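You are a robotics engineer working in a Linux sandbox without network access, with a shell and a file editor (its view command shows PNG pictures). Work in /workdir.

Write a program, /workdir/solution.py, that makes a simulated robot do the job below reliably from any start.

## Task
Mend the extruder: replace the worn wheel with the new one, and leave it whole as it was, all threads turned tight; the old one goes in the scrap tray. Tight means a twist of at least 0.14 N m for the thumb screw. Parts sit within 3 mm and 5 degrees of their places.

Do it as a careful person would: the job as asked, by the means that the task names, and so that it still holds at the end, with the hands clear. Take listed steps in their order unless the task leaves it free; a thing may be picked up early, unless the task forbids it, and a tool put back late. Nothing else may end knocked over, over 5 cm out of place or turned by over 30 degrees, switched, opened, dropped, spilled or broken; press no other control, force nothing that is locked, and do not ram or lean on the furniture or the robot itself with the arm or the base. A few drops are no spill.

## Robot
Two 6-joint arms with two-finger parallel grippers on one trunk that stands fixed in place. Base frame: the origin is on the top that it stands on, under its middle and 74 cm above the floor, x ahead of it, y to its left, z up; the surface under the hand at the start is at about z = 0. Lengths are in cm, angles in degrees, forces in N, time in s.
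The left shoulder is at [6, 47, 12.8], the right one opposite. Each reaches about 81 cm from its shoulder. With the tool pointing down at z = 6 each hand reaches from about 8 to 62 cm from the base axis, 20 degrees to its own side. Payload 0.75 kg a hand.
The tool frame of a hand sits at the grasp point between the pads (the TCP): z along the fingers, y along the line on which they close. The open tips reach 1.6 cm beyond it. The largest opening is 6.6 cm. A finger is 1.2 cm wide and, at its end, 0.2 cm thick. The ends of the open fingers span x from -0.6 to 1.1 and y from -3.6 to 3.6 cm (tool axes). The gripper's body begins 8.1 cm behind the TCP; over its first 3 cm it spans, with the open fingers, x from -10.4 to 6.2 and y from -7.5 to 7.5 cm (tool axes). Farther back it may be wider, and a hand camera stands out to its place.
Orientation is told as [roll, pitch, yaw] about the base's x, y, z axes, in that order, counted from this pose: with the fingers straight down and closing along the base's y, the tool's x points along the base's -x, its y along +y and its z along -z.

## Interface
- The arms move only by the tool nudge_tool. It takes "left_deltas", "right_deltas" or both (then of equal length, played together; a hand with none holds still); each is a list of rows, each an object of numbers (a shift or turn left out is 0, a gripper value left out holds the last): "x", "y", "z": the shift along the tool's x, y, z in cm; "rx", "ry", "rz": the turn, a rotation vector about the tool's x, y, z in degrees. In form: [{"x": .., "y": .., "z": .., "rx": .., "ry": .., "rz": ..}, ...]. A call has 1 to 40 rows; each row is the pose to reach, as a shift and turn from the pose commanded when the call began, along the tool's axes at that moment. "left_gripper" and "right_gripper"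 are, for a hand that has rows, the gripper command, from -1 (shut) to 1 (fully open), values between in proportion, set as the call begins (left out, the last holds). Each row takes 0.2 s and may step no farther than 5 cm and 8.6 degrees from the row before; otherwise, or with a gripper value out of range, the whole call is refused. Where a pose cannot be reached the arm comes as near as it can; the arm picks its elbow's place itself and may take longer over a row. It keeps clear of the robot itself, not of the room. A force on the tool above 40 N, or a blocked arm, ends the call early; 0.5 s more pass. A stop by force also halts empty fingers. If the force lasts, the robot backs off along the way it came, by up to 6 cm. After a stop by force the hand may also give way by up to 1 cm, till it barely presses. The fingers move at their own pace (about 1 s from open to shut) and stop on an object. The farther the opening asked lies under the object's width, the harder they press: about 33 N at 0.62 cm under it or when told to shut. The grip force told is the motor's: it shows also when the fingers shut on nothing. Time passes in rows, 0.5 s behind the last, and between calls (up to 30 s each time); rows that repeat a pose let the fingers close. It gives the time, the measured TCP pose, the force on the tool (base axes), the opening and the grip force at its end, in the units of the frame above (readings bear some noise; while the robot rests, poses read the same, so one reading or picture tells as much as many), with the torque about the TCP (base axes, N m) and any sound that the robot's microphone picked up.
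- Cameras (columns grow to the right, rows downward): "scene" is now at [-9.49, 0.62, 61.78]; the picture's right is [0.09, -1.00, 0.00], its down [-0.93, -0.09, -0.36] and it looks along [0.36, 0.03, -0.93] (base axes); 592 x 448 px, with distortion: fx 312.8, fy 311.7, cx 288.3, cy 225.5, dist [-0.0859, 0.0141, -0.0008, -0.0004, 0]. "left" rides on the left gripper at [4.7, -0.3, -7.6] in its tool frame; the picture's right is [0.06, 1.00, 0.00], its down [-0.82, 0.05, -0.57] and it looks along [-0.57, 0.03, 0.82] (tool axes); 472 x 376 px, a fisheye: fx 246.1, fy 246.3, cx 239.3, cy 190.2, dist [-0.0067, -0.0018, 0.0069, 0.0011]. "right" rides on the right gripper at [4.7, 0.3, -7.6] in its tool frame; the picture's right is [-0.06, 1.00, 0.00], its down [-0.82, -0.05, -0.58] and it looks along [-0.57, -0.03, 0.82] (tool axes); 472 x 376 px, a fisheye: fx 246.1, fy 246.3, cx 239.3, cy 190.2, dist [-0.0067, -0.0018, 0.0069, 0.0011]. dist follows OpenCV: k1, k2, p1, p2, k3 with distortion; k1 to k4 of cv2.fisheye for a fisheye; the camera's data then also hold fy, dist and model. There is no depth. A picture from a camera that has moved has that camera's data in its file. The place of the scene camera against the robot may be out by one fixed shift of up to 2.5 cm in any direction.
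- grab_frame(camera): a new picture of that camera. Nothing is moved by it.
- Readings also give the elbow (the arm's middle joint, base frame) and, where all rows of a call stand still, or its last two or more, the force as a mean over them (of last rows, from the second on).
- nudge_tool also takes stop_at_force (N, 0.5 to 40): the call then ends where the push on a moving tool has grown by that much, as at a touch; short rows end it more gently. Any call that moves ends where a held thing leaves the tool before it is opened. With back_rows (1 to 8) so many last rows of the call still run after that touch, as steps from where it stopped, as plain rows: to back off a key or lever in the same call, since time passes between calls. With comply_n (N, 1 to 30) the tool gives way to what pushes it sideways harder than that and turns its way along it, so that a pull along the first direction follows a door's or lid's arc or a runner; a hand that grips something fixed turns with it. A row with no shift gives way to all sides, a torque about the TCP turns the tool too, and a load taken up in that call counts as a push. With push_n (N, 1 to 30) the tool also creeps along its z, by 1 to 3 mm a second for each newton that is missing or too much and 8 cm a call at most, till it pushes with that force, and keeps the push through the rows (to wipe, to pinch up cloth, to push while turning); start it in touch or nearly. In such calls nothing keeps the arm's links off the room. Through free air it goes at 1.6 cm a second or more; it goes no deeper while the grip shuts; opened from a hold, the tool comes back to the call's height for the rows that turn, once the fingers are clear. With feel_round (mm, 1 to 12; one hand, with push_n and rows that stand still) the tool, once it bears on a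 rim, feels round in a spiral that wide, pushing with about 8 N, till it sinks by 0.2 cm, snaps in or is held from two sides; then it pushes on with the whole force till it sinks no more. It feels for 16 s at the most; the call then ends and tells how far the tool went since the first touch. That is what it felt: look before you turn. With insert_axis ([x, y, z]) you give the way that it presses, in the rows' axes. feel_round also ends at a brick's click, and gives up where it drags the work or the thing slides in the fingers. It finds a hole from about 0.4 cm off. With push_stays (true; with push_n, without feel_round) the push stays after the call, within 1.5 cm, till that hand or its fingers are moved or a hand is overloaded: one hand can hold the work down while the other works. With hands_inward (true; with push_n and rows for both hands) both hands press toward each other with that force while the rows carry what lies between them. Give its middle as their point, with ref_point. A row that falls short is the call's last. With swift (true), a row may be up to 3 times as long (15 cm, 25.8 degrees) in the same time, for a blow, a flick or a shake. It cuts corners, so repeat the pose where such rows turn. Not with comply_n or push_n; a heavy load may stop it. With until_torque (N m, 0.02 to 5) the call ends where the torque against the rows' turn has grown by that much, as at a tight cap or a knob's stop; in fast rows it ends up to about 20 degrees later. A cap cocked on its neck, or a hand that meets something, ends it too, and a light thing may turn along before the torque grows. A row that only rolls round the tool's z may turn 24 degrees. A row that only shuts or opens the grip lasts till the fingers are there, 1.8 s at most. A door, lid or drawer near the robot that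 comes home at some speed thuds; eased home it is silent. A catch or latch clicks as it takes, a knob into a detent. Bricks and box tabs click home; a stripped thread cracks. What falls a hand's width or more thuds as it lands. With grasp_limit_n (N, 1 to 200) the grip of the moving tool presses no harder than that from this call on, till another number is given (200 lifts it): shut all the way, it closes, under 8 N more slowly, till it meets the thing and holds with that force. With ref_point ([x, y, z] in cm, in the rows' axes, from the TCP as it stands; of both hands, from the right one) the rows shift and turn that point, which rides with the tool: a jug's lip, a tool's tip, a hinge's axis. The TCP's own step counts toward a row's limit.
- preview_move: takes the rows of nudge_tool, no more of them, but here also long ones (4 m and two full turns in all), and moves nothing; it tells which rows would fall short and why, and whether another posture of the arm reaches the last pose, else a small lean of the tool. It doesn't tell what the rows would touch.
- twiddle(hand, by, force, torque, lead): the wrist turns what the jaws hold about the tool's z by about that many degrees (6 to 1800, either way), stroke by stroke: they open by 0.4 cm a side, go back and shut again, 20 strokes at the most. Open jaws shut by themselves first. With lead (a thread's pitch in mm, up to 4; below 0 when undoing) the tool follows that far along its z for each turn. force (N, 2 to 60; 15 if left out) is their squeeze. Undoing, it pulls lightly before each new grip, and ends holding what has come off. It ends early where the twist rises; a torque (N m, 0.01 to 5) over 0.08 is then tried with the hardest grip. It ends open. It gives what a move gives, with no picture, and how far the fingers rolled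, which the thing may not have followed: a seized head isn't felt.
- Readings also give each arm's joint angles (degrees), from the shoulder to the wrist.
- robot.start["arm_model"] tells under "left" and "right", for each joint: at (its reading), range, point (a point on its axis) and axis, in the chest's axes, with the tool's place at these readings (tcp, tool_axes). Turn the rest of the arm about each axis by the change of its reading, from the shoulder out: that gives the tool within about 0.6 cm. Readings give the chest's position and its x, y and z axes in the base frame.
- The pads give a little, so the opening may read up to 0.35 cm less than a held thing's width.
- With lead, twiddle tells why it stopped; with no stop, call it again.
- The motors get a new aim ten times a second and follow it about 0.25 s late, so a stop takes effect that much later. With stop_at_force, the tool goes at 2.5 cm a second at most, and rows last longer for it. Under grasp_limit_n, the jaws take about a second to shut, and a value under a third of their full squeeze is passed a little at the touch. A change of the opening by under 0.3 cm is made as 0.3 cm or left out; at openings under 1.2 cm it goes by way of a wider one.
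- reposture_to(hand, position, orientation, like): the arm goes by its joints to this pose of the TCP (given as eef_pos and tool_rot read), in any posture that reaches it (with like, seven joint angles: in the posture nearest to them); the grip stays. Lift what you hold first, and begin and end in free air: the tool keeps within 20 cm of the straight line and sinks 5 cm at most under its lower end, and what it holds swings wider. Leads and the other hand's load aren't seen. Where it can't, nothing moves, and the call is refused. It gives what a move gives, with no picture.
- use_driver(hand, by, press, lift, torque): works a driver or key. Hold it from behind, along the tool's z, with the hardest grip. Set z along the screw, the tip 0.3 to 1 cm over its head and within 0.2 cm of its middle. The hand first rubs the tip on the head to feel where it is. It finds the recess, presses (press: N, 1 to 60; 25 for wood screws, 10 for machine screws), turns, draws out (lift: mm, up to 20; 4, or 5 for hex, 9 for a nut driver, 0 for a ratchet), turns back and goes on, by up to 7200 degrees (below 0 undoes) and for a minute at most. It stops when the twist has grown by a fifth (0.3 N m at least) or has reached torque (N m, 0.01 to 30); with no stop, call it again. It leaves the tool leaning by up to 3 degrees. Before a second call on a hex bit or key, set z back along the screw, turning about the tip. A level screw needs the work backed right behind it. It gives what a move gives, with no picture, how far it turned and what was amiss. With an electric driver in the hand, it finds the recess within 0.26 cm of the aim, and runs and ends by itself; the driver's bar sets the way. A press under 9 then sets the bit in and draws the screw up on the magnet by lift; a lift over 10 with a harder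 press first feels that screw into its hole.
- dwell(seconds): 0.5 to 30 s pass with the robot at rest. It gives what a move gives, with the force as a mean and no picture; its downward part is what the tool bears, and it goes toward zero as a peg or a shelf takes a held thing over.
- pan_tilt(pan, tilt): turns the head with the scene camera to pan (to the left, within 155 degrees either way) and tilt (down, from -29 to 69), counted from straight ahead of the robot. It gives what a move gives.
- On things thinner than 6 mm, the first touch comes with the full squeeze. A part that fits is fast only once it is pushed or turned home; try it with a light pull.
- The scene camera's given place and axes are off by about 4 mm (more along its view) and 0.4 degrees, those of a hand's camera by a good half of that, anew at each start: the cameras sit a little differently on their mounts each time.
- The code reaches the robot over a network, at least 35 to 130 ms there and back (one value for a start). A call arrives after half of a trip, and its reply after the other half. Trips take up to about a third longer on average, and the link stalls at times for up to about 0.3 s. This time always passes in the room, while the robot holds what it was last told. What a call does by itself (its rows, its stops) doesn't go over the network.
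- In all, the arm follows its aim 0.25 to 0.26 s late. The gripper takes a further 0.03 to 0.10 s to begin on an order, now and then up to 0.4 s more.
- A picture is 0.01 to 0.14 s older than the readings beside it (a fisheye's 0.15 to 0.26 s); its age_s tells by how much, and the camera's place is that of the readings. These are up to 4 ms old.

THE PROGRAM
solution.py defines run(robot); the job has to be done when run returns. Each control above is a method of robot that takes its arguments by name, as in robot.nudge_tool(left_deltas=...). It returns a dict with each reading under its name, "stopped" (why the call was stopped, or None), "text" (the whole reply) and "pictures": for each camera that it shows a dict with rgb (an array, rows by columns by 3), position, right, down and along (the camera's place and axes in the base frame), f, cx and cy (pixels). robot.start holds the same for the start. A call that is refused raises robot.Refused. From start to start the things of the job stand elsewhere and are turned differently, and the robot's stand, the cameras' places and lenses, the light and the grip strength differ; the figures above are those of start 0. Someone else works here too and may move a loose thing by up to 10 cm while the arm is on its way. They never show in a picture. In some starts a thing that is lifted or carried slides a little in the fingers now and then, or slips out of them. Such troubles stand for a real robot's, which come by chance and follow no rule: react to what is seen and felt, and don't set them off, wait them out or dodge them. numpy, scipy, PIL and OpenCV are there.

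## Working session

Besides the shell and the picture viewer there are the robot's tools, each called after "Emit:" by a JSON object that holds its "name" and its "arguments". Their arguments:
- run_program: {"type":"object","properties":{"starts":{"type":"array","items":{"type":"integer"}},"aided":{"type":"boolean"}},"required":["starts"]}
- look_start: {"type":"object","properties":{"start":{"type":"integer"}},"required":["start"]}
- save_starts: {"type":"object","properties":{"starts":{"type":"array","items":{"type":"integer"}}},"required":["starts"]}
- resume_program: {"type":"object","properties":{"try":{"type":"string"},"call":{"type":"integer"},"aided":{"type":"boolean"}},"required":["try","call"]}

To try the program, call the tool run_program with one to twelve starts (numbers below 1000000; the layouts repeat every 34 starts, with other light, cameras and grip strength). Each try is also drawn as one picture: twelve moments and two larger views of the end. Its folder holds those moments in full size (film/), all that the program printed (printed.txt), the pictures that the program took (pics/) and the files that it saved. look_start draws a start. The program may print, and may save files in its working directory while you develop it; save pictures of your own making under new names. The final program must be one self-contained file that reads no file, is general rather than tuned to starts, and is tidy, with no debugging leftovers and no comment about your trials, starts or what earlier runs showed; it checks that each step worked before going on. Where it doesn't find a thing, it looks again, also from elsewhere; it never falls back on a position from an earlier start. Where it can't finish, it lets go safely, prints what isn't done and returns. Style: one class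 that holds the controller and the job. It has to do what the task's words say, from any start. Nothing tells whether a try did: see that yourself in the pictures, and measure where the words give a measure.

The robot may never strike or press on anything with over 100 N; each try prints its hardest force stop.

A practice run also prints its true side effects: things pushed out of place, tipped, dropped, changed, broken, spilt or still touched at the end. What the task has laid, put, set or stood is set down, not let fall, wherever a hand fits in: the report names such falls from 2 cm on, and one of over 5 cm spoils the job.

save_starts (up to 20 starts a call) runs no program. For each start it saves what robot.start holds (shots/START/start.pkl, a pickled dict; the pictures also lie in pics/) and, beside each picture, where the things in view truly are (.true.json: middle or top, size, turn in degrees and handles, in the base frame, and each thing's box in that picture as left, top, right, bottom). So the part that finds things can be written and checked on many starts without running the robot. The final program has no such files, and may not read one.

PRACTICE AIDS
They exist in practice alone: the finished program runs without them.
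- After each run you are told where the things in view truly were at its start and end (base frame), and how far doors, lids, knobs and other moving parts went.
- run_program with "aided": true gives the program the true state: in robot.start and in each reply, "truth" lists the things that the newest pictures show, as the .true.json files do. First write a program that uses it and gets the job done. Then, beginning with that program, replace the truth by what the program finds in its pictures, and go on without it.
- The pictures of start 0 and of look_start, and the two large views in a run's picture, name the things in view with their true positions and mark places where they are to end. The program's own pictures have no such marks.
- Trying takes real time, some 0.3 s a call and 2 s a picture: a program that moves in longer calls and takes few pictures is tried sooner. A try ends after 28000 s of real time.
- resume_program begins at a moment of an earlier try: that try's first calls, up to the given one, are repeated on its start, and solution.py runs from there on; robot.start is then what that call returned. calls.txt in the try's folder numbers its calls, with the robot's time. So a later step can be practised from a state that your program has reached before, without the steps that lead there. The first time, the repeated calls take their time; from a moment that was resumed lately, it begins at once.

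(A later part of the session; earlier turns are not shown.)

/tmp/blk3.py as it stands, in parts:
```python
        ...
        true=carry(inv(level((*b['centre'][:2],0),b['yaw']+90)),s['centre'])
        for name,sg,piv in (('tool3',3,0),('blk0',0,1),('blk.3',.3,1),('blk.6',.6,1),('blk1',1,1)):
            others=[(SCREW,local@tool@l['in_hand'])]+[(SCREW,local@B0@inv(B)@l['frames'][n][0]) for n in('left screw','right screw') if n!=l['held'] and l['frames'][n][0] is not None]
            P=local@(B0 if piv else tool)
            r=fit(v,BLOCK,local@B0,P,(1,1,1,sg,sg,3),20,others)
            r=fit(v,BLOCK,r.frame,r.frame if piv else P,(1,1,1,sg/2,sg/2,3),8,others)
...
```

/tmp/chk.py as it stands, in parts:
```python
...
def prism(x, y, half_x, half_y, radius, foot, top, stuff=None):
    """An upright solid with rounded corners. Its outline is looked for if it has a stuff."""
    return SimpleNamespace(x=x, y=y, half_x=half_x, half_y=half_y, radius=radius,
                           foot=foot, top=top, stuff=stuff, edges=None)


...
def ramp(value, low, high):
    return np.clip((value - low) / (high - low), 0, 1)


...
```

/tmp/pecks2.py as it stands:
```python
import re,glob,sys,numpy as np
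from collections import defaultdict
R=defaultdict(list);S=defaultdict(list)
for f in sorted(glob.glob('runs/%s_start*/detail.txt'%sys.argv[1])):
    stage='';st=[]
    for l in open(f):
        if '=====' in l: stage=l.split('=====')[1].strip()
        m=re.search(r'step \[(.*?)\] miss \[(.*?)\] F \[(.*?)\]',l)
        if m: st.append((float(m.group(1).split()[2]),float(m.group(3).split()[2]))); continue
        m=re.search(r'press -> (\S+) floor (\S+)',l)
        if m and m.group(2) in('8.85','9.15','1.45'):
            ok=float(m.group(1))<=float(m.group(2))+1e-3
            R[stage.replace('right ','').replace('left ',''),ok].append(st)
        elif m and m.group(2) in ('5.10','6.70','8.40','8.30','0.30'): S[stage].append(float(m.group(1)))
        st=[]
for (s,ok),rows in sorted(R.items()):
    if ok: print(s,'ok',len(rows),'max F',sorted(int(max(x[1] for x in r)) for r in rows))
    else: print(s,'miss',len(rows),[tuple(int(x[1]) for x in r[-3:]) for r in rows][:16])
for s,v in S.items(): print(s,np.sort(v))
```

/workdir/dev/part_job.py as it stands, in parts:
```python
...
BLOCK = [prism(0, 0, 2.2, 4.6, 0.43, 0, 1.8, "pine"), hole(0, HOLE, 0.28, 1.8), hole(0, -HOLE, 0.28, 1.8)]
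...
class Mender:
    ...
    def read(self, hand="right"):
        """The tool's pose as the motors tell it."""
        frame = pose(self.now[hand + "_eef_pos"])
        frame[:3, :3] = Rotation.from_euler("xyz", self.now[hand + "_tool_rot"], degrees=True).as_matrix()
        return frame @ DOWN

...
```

View /tmp/blk.png

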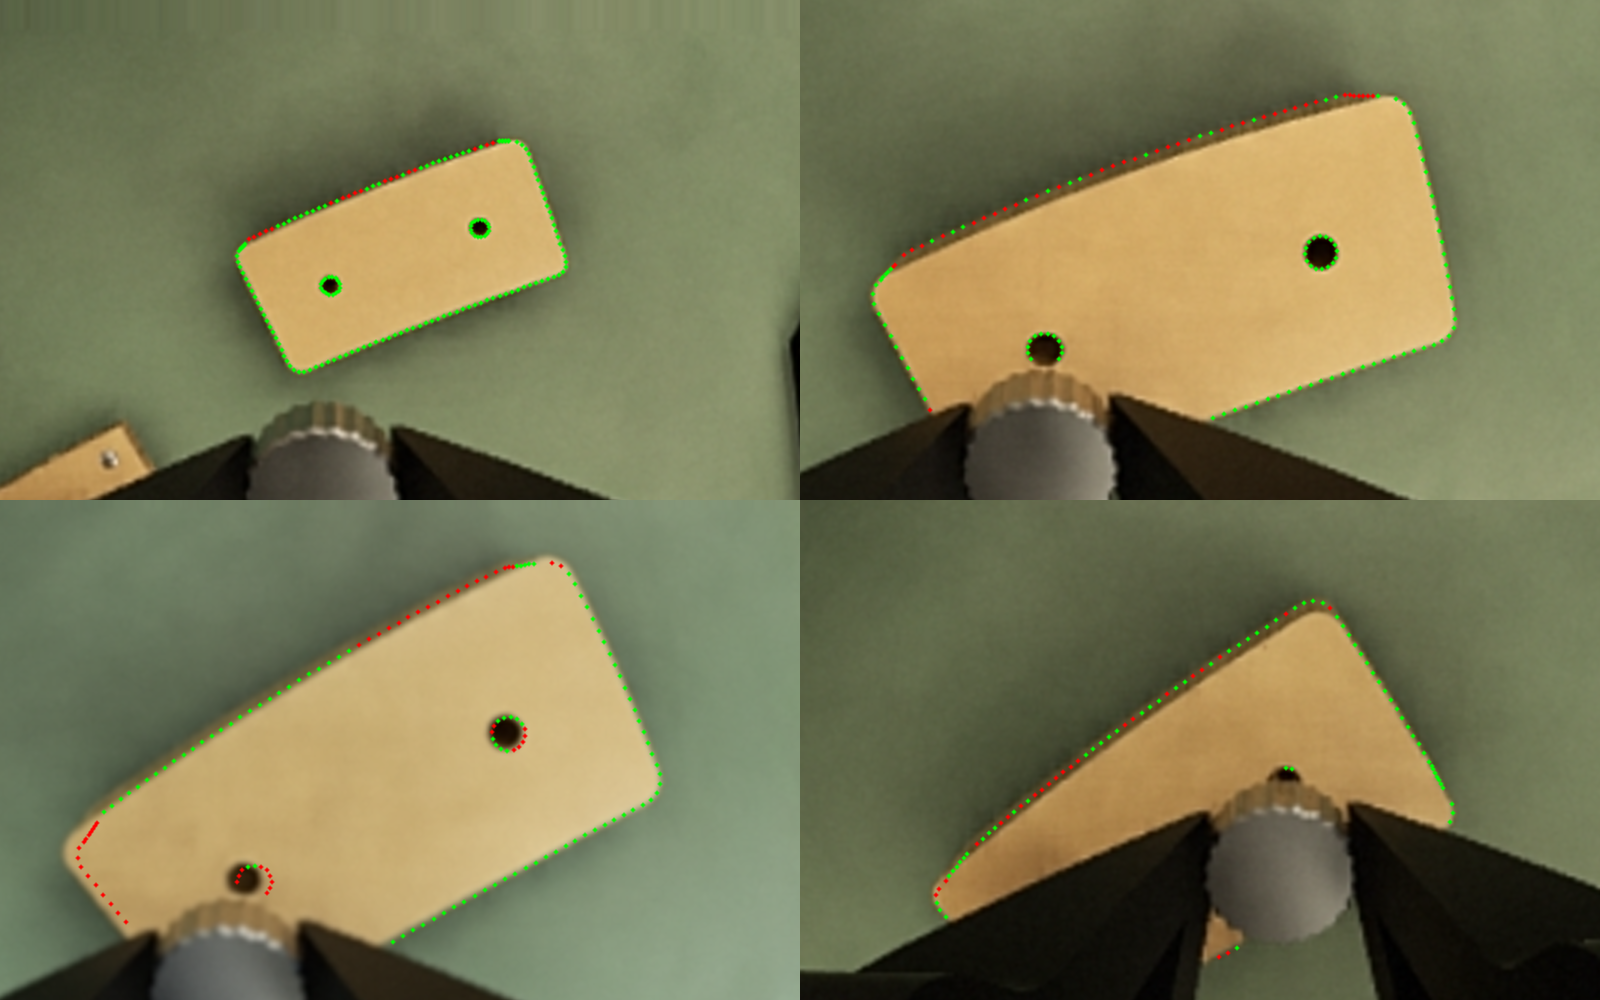

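```bash
cd /workdir; python3 - <<'E'
t=open('/tmp/blk3.py').read()
t=t.replace("for name,sg,piv in (('tool3',3,0),('blk0',0,1),('blk.3',.3,1),('blk.6',.6,1),('blk1',1,1)):",
"""light=cv2.GaussianBlur(v.rgb,(0,0),.6).max(2)+6; p0=v.maps['pine'].copy()
        TOP=[prism(0,0,2.2,4.6,0.43,1.8,1.8,'pine'),prism(0,0,2.2,4.6,0.43,0,1.8),*BLOCK[1:]]
        for name,sg,piv,MOD,lo in (('full',0,1,BLOCK,0),('top110',0,1,TOP,110),('top130',0,1,TOP,130),('top110 s1',1,1,TOP,110),('top110 tool3',3,0,TOP,110)):
            v.maps['pine']=np.float32(p0*ramp(light,lo,lo+30))""").replace("fit(v,BLOCK","fit(v,MOD")
open('/tmp/blk5.py','w').write(t)
E
python3 /tmp/blk5.py
```

```text
('full', 'far', 0) 42 mean [ 0.03 -0.03  0.23  0.   -0.    0.96  0.24] sd [0.06 0.08 0.09 0.   0.   0.05 0.15] min share 0.83
('top110', 'far', 0) 42 mean [ 0.03 -0.09  0.22 -0.   -0.    1.    0.23] sd [0.06 0.06 0.08 0.   0.   0.   0.14] min share 0.98
('top110 s1', 'far', 0) 42 mean [ 0.03 -0.06  0.22 -0.14 -0.02  1.    0.23] sd [0.06 0.09 0.08 0.21 0.06 0.01 0.14] min share 0.98
('top110 tool3', 'far', 0) 42 mean [-0.06 -0.06  0.21 -0.11 -0.43  1.    0.24] sd [0.16 0.19 0.08 0.8  0.62 0.01 0.14] min share 0.98
('top130', 'far', 0) 42 mean [ 0.03 -0.09  0.22 -0.   -0.    1.    0.23] sd [0.06 0.06 0.08 0.   0.   0.   0.14] min share 0.98
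('full', 'near', 0) 67 mean [ 0.02 -0.04  0.14 -0.    0.    0.98  0.16] sd [0.06 0.05 0.07 0.   0.   0.02 0.1 ] min share 0.91
('top110', 'near', 0) 67 mean [ 0.03 -0.25  0.18  0.    0.    0.78  0.2 ] sd [0.06 0.2  0.12 0.   0.   0.19 0.14] min share 0.54
('top110 s1', 'near', 0) 67 mean [ 0.02 -0.28  0.17  0.97  0.01  0.85  0.23] sd [0.06 0.22 0.07 1.06 0.13 0.14 0.13] min share 0.62
('top110 tool3', 'near', 0) 67 mean [ 0.03 -0.29  0.16  1.3   0.1   0.85  0.23] sd [0.06 0.23 0.07 1.34 0.32 0.13 0.13] min share 0.69
('top130', 'near', 0) 67 mean [ 0.02 -0.12  0.15 -0.   -0.    0.88  0.17] sd [0.06 0.15 0.08 0.   0.   0.14 0.1 ] min share 0.56
('full', 'far', 1) 12 mean [-0.03  0.02  0.02  0.    0.    0.94  0.07] sd [0.05 0.08 0.05 0.   0.   0.06 0.1 ] min share 0.83
('top110', 'far', 1) 12 mean [ 0.02 -0.    0.15 -0.    0.    0.99  0.19] sd [0.05 0.08 0.05 0.   0.   0.03 0.11] min share 0.89
('top110 s1', 'far', 1) 12 mean [ 0.12  0.03  0.16 -0.14  0.4   0.99  0.19] sd [0.05 0.08 0.06 0.21 0.09 0.03 0.12] min share 0.89
('top110 tool3', 'far', 1) 12 mean [ 0.25  0.02  0.16 -0.11  1.    0.99  0.19] sd [0.09 0.11 0.06 0.42 0.46 0.03 0.12] min share 0.89
('top130', 'far', 1) 12 mean [ 0.02 -0.    0.15 -0.    0.    0.99  0.19] sd [0.05 0.08 0.05 0.   0.   0.03 0.11] min share 0.89
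('full', 'near', 1) 23 mean [-0.02  0.01 -0.02  0.    0.    0.9   0.02] sd [0.08 0.06 0.11 0.   0.   0.09 0.1 ] min share 0.67
('top110', 'near', 1) 23 mean [ 0.01 -0.01  0.04  0.    0.    0.93  0.07] sd [0.05 0.06 0.05 0.   0.   0.09 0.06] min share 0.74
('top110 s1', 'near', 1) 23 mean [ 0.02 -0.01  0.03  0.11  0.09  0.93  0.07] sd [0.05 0.06 0.05 0.13 0.2  0.09 0.06] min share 0.74
('top110 tool3', 'near', 1) 23 mean [ 0.02 -0.02  0.01  0.33  0.26  0.93  0.06] sd [0.05 0.06 0.06 0.46 0.27 0.08 0.05] min share 0.76
('top130', 'near', 1) 23 mean [ 0.01 -0.01  0.03  0.    0.    0.98  0.07] sd [0.05 0.06 0.05 0.   0.   0.03 0.06] min share 0.88
```

```bash
cd /workdir; python3 - <<'E'
t=open('/tmp/blk5.py').read()
t=t.replace("for name,sg,piv,MOD,lo in (('full',0,1,BLOCK,0),('top110',0,1,TOP,110),('top130',0,1,TOP,130),('top110 s1',1,1,TOP,110),('top110 tool3',3,0,TOP,110)):",
"""red=np.log(cv2.GaussianBlur(v.rgb,(0,0),.6)[...,0]+6)
        for name,sg,piv,MOD,lo in (('red.5',0,1,TOP,.5),('red.7',0,1,TOP,.7),('top150',0,1,TOP,150)):""").replace("v.maps['pine']=np.float32(p0*ramp(light,lo,lo+30))","v.maps['pine']=np.float32(p0*ramp(light,lo,lo+30) if lo>1 else np.maximum(red,np.log(100))/lo-9)")
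open('/tmp/blk6.py','w').write(t)
E
python3 /tmp/blk6.py
```

```text
('red.5', 'far', 0) 42 mean [ 0.03 -0.09  0.22 -0.   -0.    1.    0.23] sd [0.06 0.06 0.08 0.   0.   0.   0.14] min share 0.98
('red.7', 'far', 0) 42 mean [ 0.03 -0.09  0.22 -0.   -0.    1.    0.23] sd [0.06 0.06 0.08 0.   0.   0.   0.14] min share 0.98
('top150', 'far', 0) 42 mean [ 0.03 -0.09  0.22 -0.   -0.    1.    0.23] sd [0.06 0.06 0.08 0.   0.   0.01 0.14] min share 0.98
('red.5', 'near', 0) 67 mean [ 0.02 -0.08  0.15 -0.   -0.    0.95  0.17] sd [0.06 0.1  0.08 0.   0.   0.1  0.1 ] min share 0.56
('red.7', 'near', 0) 67 mean [ 0.02 -0.09  0.15 -0.   -0.    0.89  0.17] sd [0.06 0.11 0.08 0.   0.   0.13 0.1 ] min share 0.55
('top150', 'near', 0) 67 mean [ 0.02 -0.05  0.15 -0.   -0.    0.97  0.17] sd [0.06 0.05 0.07 0.   0.   0.03 0.1 ] min share 0.85
('red.5', 'far', 1) 12 mean [ 0.02 -0.    0.15 -0.    0.    0.99  0.19] sd [0.05 0.08 0.05 0.   0.   0.03 0.11] min share 0.89
('red.7', 'far', 1) 12 mean [ 0.02 -0.    0.15 -0.    0.    0.99  0.19] sd [0.05 0.08 0.05 0.   0.   0.03 0.11] min share 0.89
('top150', 'far', 1) 12 mean [ 0.02 -0.    0.15 -0.    0.    0.99  0.19] sd [0.05 0.08 0.05 0.   0.   0.03 0.11] min share 0.89
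('red.5', 'near', 1) 23 mean [ 0.01 -0.01  0.03  0.    0.    0.99  0.07] sd [0.05 0.06 0.05 0.   0.   0.02 0.06] min share 0.89
('red.7', 'near', 1) 23 mean [ 0.01 -0.01  0.03  0.    0.    0.98  0.07] sd [0.05 0.06 0.05 0.   0.   0.03 0.06] min share 0.88
('top150', 'near', 1) 23 mean [ 0.01 -0.01  0.03  0.    0.    0.97  0.07] sd [0.05 0.06 0.05 0.   0.   0.05 0.07] min share 0.82
```

```bash
cd /workdir; awk '/take off the gear/{f=1} f' runs/038_start4/detail.txt | head -32 | cut -c1-200; echo; awk '/fit the gear/{f=1} f' runs/038_start15/detail.txt | grep -E "step|press|let go" | head -40 | cut -c1-200
```

```text
 199   289 ===== take off the gear
 202   292 orient extruder [-0.04  0.15 16.18] err [ 0.18  0.   -0.06 -0.57  2.12  0.19] fit 0.99 292
 204   294 orient extruder [-0.02  0.46 14.04] err [ 0.16  0.08 -0.23 -0.54  2.19  0.19] fit 0.99 267
 207   297 close gear 1.67 32.6 moved [ 0.05 -0.01 -0.03] F [-0.22  1.58  8.17]
 208   298   step [0.02 0.02 7.57] miss [-0.03 -0.03  0.24] F [-1.  -1.7 -4.1]
 209   300   step [0.02 0.01 8.33] miss [-0.01 -0.02  0.03] F [-1.2 -3.5 -4. ]
 210   300   step [0.06 0.11 9.26] miss [-0.05 -0.1  -0.13] F [-1.2 -0.7 -3.8]
 211   302   step [ 0.08  0.07 10.17] miss [-0.08 -0.07 -0.12] F [-0.3 -0.5 -2.8]
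 212   302 choose [  2.   -27.67   2.36] yaw 90 axis [ 0.  0. -1.] cost 11.9 crowd 0.0 strain 0.3 1040 options 0.1 s
 217   310   step [ -9.31 -21.89   1.07] miss [ 0.02 -0.    0.05] F [ 1.1 -0.3  2. ]
 218   311   step [ -9.34 -21.89   0.83] miss [ 0.05 -0.   -0.06] F [0.4 0.5 2.5]
 219   312   step [ -9.33 -21.97   0.5 ] miss [0.05 0.08 0.03] F [-0.3 -0.5  2.4]
 220   313   step [ -9.31 -21.97   0.15] miss [0.03 0.08 0.04] F [0.2 0.5 1.7]
 221   314   step [ -9.24 -21.82  -0.04] miss [-0.05 -0.06 -0.11] F [ 0.6 -2.   9.8]
 222   315   step [ -9.24 -21.78  -0.04] miss [-0.05 -0.1  -0.3 ] F [ 0.6 -6.8 39.9]
 222   315 press -> -0.04 floor -1.30
 223   315 TEXT ['stopped in row 2 (right hand): the force on the tool passed its limit at 42 N (the readings are from after the stop); the commanded pose is now the measured one']
 223   315 TROUBLE stopped in row 2 (right hand): the force on the tool passed its limit at 42 N (the readings are from after the stop); the commanded pose is now the measured one
 227   321 orient extruder [-0.4  -0.03 16.13] err [ 0.09 -0.01 -0.04 -0.48  2.11  0.04] fit 0.99 285
 227   321 ===== put the worn wheel in the tray
 229   322 orient extruder [-0.04  0.19 16.59] err [ 0.11 -0.03  0.05 -0.45  1.96  0.09] fit 1.00 277
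 231   323 orient extruder [ 0.01  0.43 13.95] err [ 0.17  0.07 -0.17 -0.55  2.15  0.14] fit 0.97 250
 234   327 close worn wheel 1.34 33.4 moved [ 0.04  0.01 -0.01] F [1.07 0.44 6.97]
 235   328   step [0.   0.04 6.23] miss [-0.   -0.04 -0.03] F [ 0.4 -0.5 -2.5]
 236   329   step [0.01 0.03 7.13] miss [-0.   -0.05 -0.09] F [-0.4 -1.8 -4.2]
 237   330   step [-0.    0.05  8.27] miss [-0.   -0.05 -0.34] F [-0.4  0.2 -3.7]
 238   331   step [0.01 0.02 9.16] miss [-0.01 -0.02 -0.1 ] F [-0.2 -1.4 -3.2]
 239   332   step [ 0.03  0.07 10.09] miss [-0.04 -0.07 -0.13] F [-0.2  0.  -3.4]
 241   333 choose [11.8  13.71  2.74] yaw 90 axis [ 0.    0.5  -0.87] cost 7.5 crowd 0.0 strain 0.0 108 options 0.0 s
 243   336 refine tray [ 0.   20.18  0.  ] 0.1 0.98 116 in hand [ 7.59  0.27 13.96] was [ 7.62 -0.08 13.94] TRUE [ 0.   20.    0.05] -90.0 0
 247   341   step [ 0.03 20.53  1.46] miss [-0.02  0.1   0.24] F [-1.4 -5.2  0.7]
 248   342   step [-0.15 20.72  1.23] miss [ 0.15 -0.06 -0.06] F [-0.5 -0.3  1.2]

 410   498   step [ 12.8  -10.69   3.42] miss [0.07 0.04 0.05] F [0.7 1.1 1.3]
 411   499   step [ 12.83 -10.65   3.05] miss [0.04 0.   0.07] F [-0.5  0.2  1.7]
 412   500   step [ 12.94 -10.58   2.76] miss [-0.07 -0.07 -0.01] F [-0.6  1.2  2.1]
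 413   501   step [ 12.97 -10.57   2.51] miss [-0.1  -0.08 -0.05] F [0.  1.7 1.4]
 414   502   step [ 12.9  -10.71   2.23] miss [-0.03  0.06 -0.02] F [-0.8 -0.3  5.8]
 415   503   step [ 12.91 -10.7    2.22] miss [-0.04  0.05 -0.29] F [-1.7 -3.5 13.4]
 415   503 press -> -0.18 floor -3.30
 438   524   step [0.02 0.04 9.89] miss [-0.01 -0.02 -0.17] F [0.8 0.4 1.6]
 439   525   step [-0.   -0.04  9.48] miss [0.01 0.04 0.11] F [0.4 1.5 1.5]
 440   526   step [0.   0.04 9.11] miss [ 0.   -0.04  0.07] F [0.7 1.1 1.4]
 441   527   step [-0.01  0.06  8.8 ] miss [ 0.   -0.06  0.01] F [ 1.7 -0.7  2.2]
 441   527 press -> 8.80 floor 8.85
 442   528   step [-0.01  0.05  8.44] miss [ 0.02 -0.01  0.06] F [0.7 0.  2.3]
 443   529   step [-0.01  0.03  8.21] miss [ 0.01  0.02 -0.07] F [ 1.1 -0.9  1.9]
 444   530   step [0.01 0.05 7.83] miss [ 0.   -0.    0.08] F [0.9 0.3 2. ]
 445   531   step [-0.03  0.07  7.68] miss [ 0.04 -0.   -0.15] F [-0.2 -0.6  6.6]
 446   532   step [-0.03  0.02  7.57] miss [ 0.01  0.04 -0.19] F [-0.3 -3.9 13.2]
 446   532 press -> 7.57 floor 7.30
 448   534   step [-0.02  0.03  7.54] miss [ 0.   -0.03 -0.29] F [-0.4 -3.1 15.4]
 448   534 press -> 7.54 floor 7.30
 450   536   step [-0.02  0.05  7.52] miss [-0.01 -0.02 -0.29] F [-0.8 -5.8 18.8]
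 450   536 press -> 7.52 floor 7.30
 452   538   step [0.02 0.05 7.48] miss [-0.04 -0.08 -0.28] F [-2.  -7.5 22.3]
 452   538 press -> 7.48 floor 7.30
 454   539   step [0.01 0.08 7.45] miss [-0.03 -0.11 -0.28] F [ -1.2 -10.1  26.5]
 454   539 press -> 7.45 floor 7.30
 456   541   step [-0.02  0.12  7.36] miss [ 0.   -0.17 -0.26] F [-1.6 -6.4 27.9]
 456   541 press -> 7.36 floor 7.30
 458   543   step [-0.03  0.19  6.69] miss [-0.   -0.21  0.34] F [-0.3 -0.1 19.5]
 458   543 press -> 6.70 floor 7.30
 458   543 press -> 6.70 floor 6.70
 459   544 let go gear [0. 0. 7.]
 472   557   step [ -8.98 -13.67   3.09] miss [-0.03 -0.01 -0.11] F [-0.1 -4.  -0.5]
 473   558   step [ -8.99 -13.49   2.83] miss [-0.01 -0.18 -0.05] F [-0.5  0.8  2. ]
 474   559   step [ -9.03 -13.46   2.54] miss [ 0.03 -0.21 -0.01] F [0.1 1.2 2. ]
 475   560   step [ -9.05 -13.53   2.23] miss [ 0.05 -0.14  0.01] F [0.5 0.9 1.9]
 476   561   step [ -9.01 -13.51   1.95] miss [ 0.01 -0.17 -0.02] F [0.1 0.6 1.3]
 477   562   step [ -9.02 -13.5    1.68] miss [ 0.02 -0.17 -0.03] F [-0.1  1.7 10.3]
 477   562 press -> -0.07 floor -2.65
 503   585   step [0.04 0.17 9.67] miss [-0.03 -0.15 -0.11] F [-0.2  0.5  1.2]
```

```bash
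cd /workdir; python3 /tmp/pecks2.py '03[68]' | cut -c1-260; cat > /tmp/setd.py <<'E'
import re,glob,sys,numpy as np
for f in sorted(glob.glob('runs/%s_start*/detail.txt'%sys.argv[1])):
    st=[]
    for l in open(f):
        if '=====' in l: stage=l.split('=====')[1].strip()
        m=re.search(r'step \[(.*?)\] miss \[(.*?)\] F \[(.*?)\]',l)
        if m: st.append((float(m.group(1).split()[2]),float(m.group(3).split()[2]))); continue
        m=re.search(r'press -> (\S+) floor (\S+)',l)
        if m and float(m.group(2))<-1: print(f[5:16],stage[:22].ljust(22),m.group(1),' '.join('%.2f:%d'%s for s in st))
        st=[]
E
python3 /tmp/setd.py '03[68]' | head -60
```

```text
fit the bridge miss 3 [(0, 7, 14), (1, 6, 10), (0, 6, 12)]
fit the bridge ok 12 max F [1, 1, 2, 3, 4, 5, 6, 10, 13, 13, 14, 14]
fit the gear miss 6 [(2, 9, 15), (0, 1, 11), (2, 2, 14), (0, 1, 14), (0, 1, 10), (0, 4, 8)]
fit the gear ok 13 max F [1, 2, 2, 2, 2, 2, 2, 2, 3, 3, 3, 3, 4]
fit the new wheel miss 2 [(1, 4, 14), (1, 8, 11)]
fit the new wheel ok 12 max F [2, 2, 2, 2, 2, 2, 3, 3, 5, 5, 5, 8]
fit the screw miss 7 [(1, 1, 8), (1, 2, 10), (5, 5, 2), (2, 1, 13), (1, 6, 14), (1, 1, 9), (2, 0, 11)]
fit the screw ok 22 max F [1, 1, 1, 2, 2, 2, 2, 2, 2, 2, 2, 2, 2, 2, 2, 3, 3, 3, 4, 5, 5, 7]
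take out the screw miss 14 [(2, 6, 17), (0, 9, 17), (2, 2, 13), (1, 1, 13), (1, 5, 11), (2, 3, 20), (1, 1, 16), (1, 1, 14), (0, 3, 6), (0, 3, 16), (2, 7, 15), (2, 7, 21), (1, 6, 19), (2, 2, 8)]
take out the screw ok 24 max F [1, 1, 1, 2, 2, 2, 2, 2, 2, 2, 2, 2, 2, 2, 2, 2, 2, 2, 2, 2, 2, 2, 3, 5]
take out the right screw [0.32 0.5  0.52 0.53 0.53 0.54 0.59 0.6  0.62 0.63 0.63 0.68 0.68]
take out the left screw [0.5  0.5  0.5  0.55 0.55 0.61 0.63 0.66 0.69 0.7  0.78]
fit the new wheel [5.39 5.39 5.43 5.44 5.45 5.46 5.47 5.47 5.48 5.49 5.51 5.64]
fit the gear [6.7  6.96 6.98 6.99 6.99 7.   7.06 7.06 7.07 7.09 7.14 7.2  7.54]
fit the bridge [8.67 8.71 8.71 8.71 8.73 8.73 8.74 8.74 8.76 8.77 8.78 8.81]
fit the right screw [8.5  8.56 8.6  8.61 8.63 8.63 8.63 8.68 8.69 8.7  8.84 8.86]
fit the left screw [8.5  8.64 8.64 8.67 8.68 8.69 8.71 8.73 8.74 8.9 ]
036_start26 take off the bridge    0.23 1.01:1 0.71:2 0.42:1 0.24:4 0.23:16
036_start26 take off the gear      -0.01 1.05:1 0.76:1 0.43:2 0.03:1 -0.01:10
036_start26 put the worn wheel in  0.12 1.66:0 1.37:1 0.96:0 0.82:3 0.83:4 0.84:6 0.81:6
036_start26 fit the new wheel      -0.52 3.15:1 2.72:0 2.46:1 2.08:1 1.90:1 1.69:2 1.68:14
036_start26 fit the gear           -0.02 3.59:0 3.57:2 3.28:0 2.90:2 2.57:2 2.41:8 2.38:21
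036_start26 fit the bridge         -0.09 2.74:1 2.46:2 2.20:2 1.83:2 1.65:9 1.66:13
036_start27 take off the bridge    0.13 0.93:0 0.70:1 0.36:0 0.14:8 0.13:16
036_start27 take off the gear      0.04 0.90:0 0.76:1 0.33:1 0.19:2 0.04:16
036_start27 put the worn wheel in  0.07 1.44:0 1.40:1 1.11:1 0.79:3 0.77:4 0.78:6 0.77:7
036_start27 fit the new wheel      -0.66 2.94:2 2.88:1 2.61:2 1.94:0 1.79:2 1.66:2 1.54:11
036_start27 fit the gear           0.00 3.85:0 3.67:0 3.61:2 3.39:1 3.05:1 2.70:1 2.42:6 2.40:16
036_start27 fit the bridge         -0.05 2.69:2 2.23:0 1.99:1 1.71:5 1.70:11
036_start31 take off the bridge    -0.01 1.00:2 0.67:1 0.42:2 0.11:3 -0.01:14
036_start31 take off the gear      -0.06 0.93:0 0.66:1 0.43:2 0.17:2 -0.04:9 -0.06:18
036_start31 put the worn wheel in  -0.02 1.66:1 1.21:2 0.86:0 0.50:7 0.48:8
036_start31 fit the new wheel      -0.55 3.09:2 2.76:2 2.57:3 2.18:1 1.86:2 1.65:19
036_start31 fit the gear           -0.13 3.32:1 3.04:2 2.68:2 2.39:2 2.27:12
036_start31 fit the bridge         -0.14 2.76:1 2.44:2 2.15:2 1.86:2 1.61:13
036_start33 take off the bridge    -0.01 1.13:2 0.84:1 0.54:1 0.23:2 -0.02:11
036_start33 take off the gear      0.16 0.94:2 0.60:2 0.36:2 0.15:25
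036_start33 put the worn wheel in  -0.10 1.80:0 1.39:0 1.09:1 0.65:1 0.59:9
036_start33 fit the new wheel      -0.64 3.16:1 2.84:2 2.56:2 2.18:2 1.90:2 1.71:1 1.56:14
036_start33 fit the gear           0.07 3.30:2 3.02:2 2.74:3 2.47:11
036_start33 fit the bridge         -0.13 2.87:2 2.33:0 2.10:2 1.66:2 1.62:19
036_start6/ take off the bridge    -0.05 1.01:1 0.78:1 0.52:1 0.11:1 -0.05:15
036_start6/ take off the gear      0.06 0.88:0 0.50:1 0.15:1 0.05:15
036_start6/ put the worn wheel in  0.02 1.68:0 1.66:1 1.21:0 1.03:1 0.87:1 0.74:1 0.71:7
036_start6/ fit the new wheel      -0.57 3.26:2 2.80:1 2.51:1 2.24:2 1.86:1 1.63:10
036_start6/ fit the gear           -0.05 3.31:1 3.08:2 2.74:2 2.37:2 2.35:14
036_start6/ fit the bridge         -0.17 2.66:0 2.52:2 2.15:3 1.87:1 1.58:13
036_start9/ take off the bridge    -0.03 1.16:1 0.86:2 0.59:0 0.28:1 0.01:4 -0.03:22
036_start9/ take off the gear      -0.08 1.05:2 0.77:2 0.47:1 0.20:0 -0.08:9 -0.08:11
036_start9/ put the worn wheel in  0.23 2.23:1 2.09:1 1.47:1 1.53:1 1.42:1 1.15:2 0.93:4 0.99:2 0.93:4 0.92:10
036_start9/ fit the new wheel      -0.51 3.25:1 2.82:1 2.63:2 2.33:2 2.10:1 1.77:0 1.69:13
036_start9/ fit the gear           -0.15 3.17:2 2.81:1 2.31:1 2.25:9
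036_start9/ fit the bridge         -0.09 2.81:2 2.44:2 2.11:1 1.86:2 1.66:9 1.66:26
038_start13 take off the bridge    -0.01 1.23:1 0.87:2 0.52:2 0.18:1 -0.01:11
038_start13 take off the gear      -0.02 0.95:2 0.64:2 0.37:2 -0.01:4 -0.02:17
038_start13 put the worn wheel in  0.06 1.59:1 1.34:1 1.04:1 0.80:0 0.85:1 0.76:10
038_start13 fit the new wheel      -0.40 3.11:1 2.83:1 2.69:0 2.70:2 2.49:0 2.16:2 1.87:2 1.84:13
038_start13 fit the gear           -0.12 3.32:2 3.00:1 2.75:1 2.43:2 2.28:11
038_start13 fit the bridge         -0.05 2.72:1 2.40:0 2.14:2 1.91:2 1.70:14
038_start14 take off the bridge    0.00 0.91:1 0.60:1 0.28:1 0.08:1 0.00:15
038_start14 take off the gear      -0.06 0.94:0 0.63:1 0.35:2 -0.01:2 -0.05:5 -0.07:9
038_start14 put the worn wheel in  0.04 1.57:0 1.27:0 0.95:1 0.77:2 0.72:4 0.73:6 0.73:9
038_start14 fit the new wheel      -0.63 3.22:0 2.82:1 2.61:1 2.33:1 2.04:2 1.72:1 1.57:7 1.57:15
038_start14 fit the gear           -0.05 3.25:1 3.00:2 2.72:2 2.40:1 2.35:10
038_start14 fit the bridge         -0.04 3.17:1 2.93:1 2.57:1 2.32:2 2.02:1 1.72:7 1.71:20
038_start14 fit the right screw    -0.36 2.71:1 2.25:1 2.02:1 1.80:2 1.45:1 1.39:12
038_start15 take off the bridge    0.12 0.99:1 0.72:1 0.44:1 0.13:5 0.12:20
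038_start15 take off the gear      -0.08 0.99:0 0.76:0 0.50:1 0.24:1 -0.06:7 -0.08:15
038_start15 put the worn wheel in  -0.01 1.81:2 1.33:0 1.04:2 0.81:1 0.68:3 0.68:7
038_start15 fit the new wheel      -0.64 3.05:1 2.74:1 2.37:2 2.10:2 1.76:1 1.56:10
038_start15 fit the gear           -0.18 3.42:1 3.05:1 2.76:2 2.51:1 2.23:5 2.22:13
038_start15 fit the bridge         -0.07 3.09:0 2.83:2 2.54:2 2.23:1 1.95:1 1.68:10
038_start17 take off the bridge    -0.05 1.27:2 0.94:1 0.61:2 0.35:1 0.04:1 -0.05:14
038_start17 take off the gear      -0.03 1.13:2 0.79:1 0.61:1 0.34:2 -0.02:2 -0.04:24
038_start17 put the worn wheel in  -0.00 1.82:2 1.43:1 1.06:0 1.05:1 0.74:0 0.71:4 0.69:8
038_start17 fit the new wheel      -0.46 3.03:2 2.79:1 2.49:2 2.13:2 1.90:2 1.62:11
038_start17 fit the gear           -0.11 3.19:2 3.02:1 2.74:1 2.42:2 2.29:12
```

```bash
cd /workdir; python3 - <<'E'
import re,glob
for f in sorted(glob.glob('runs/0[23]*_start*/detail.txt')):
    st=None;out=[]
    for l in open(f):
        m=re.search(r'step \[(.*?)\] miss \[(.*?)\] F \[(.*?)\]',l)
        if m: st=(float(m.group(1).split()[2]),float(m.group(3).split()[2])); continue
        m=re.search(r'press -> (\S+) floor 7.30',l)
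        if m: out.append('%s:%d'%(m.group(1),st[1]))
    if len(out)>1: print(f[5:17],' '.join(out))
    elif out: print('.',end='')
E
```

```text
...034_start10/ 7.69:14 7.68:14 7.67:18 7.01:10
034_start16/ 7.63:15 7.04:2
034_start26/ 7.77:7 7.15:2
034_start27/ 7.70:12 7.66:15 7.12:15
.034_start6/d 7.74:7 7.60:17 7.58:14 7.57:12 6.92:12
034_start9/d 7.73:12 7.65:11 7.64:16 6.97:16
036_start26/ 7.96:12 7.89:14 7.81:16 7.78:21 7.67:23 7.65:24 7.61:26 7.56:29 7.60:16 7.60:20 6.94:20
..036_start33/ 7.87:10 7.81:16 7.81:11 7.80:13 7.13:14
.036_start9/d 7.82:13 7.73:9 7.72:15 7.71:18 7.64:23 6.97:20
..037_start12/ 8.27:7 7.87:10 7.14:4
.......038_start15/ 7.57:13 7.54:15 7.52:18 7.48:22 7.45:26 7.36:27 6.70:19
038_start17/ 7.77:9 7.66:12 7.03:12
..
```

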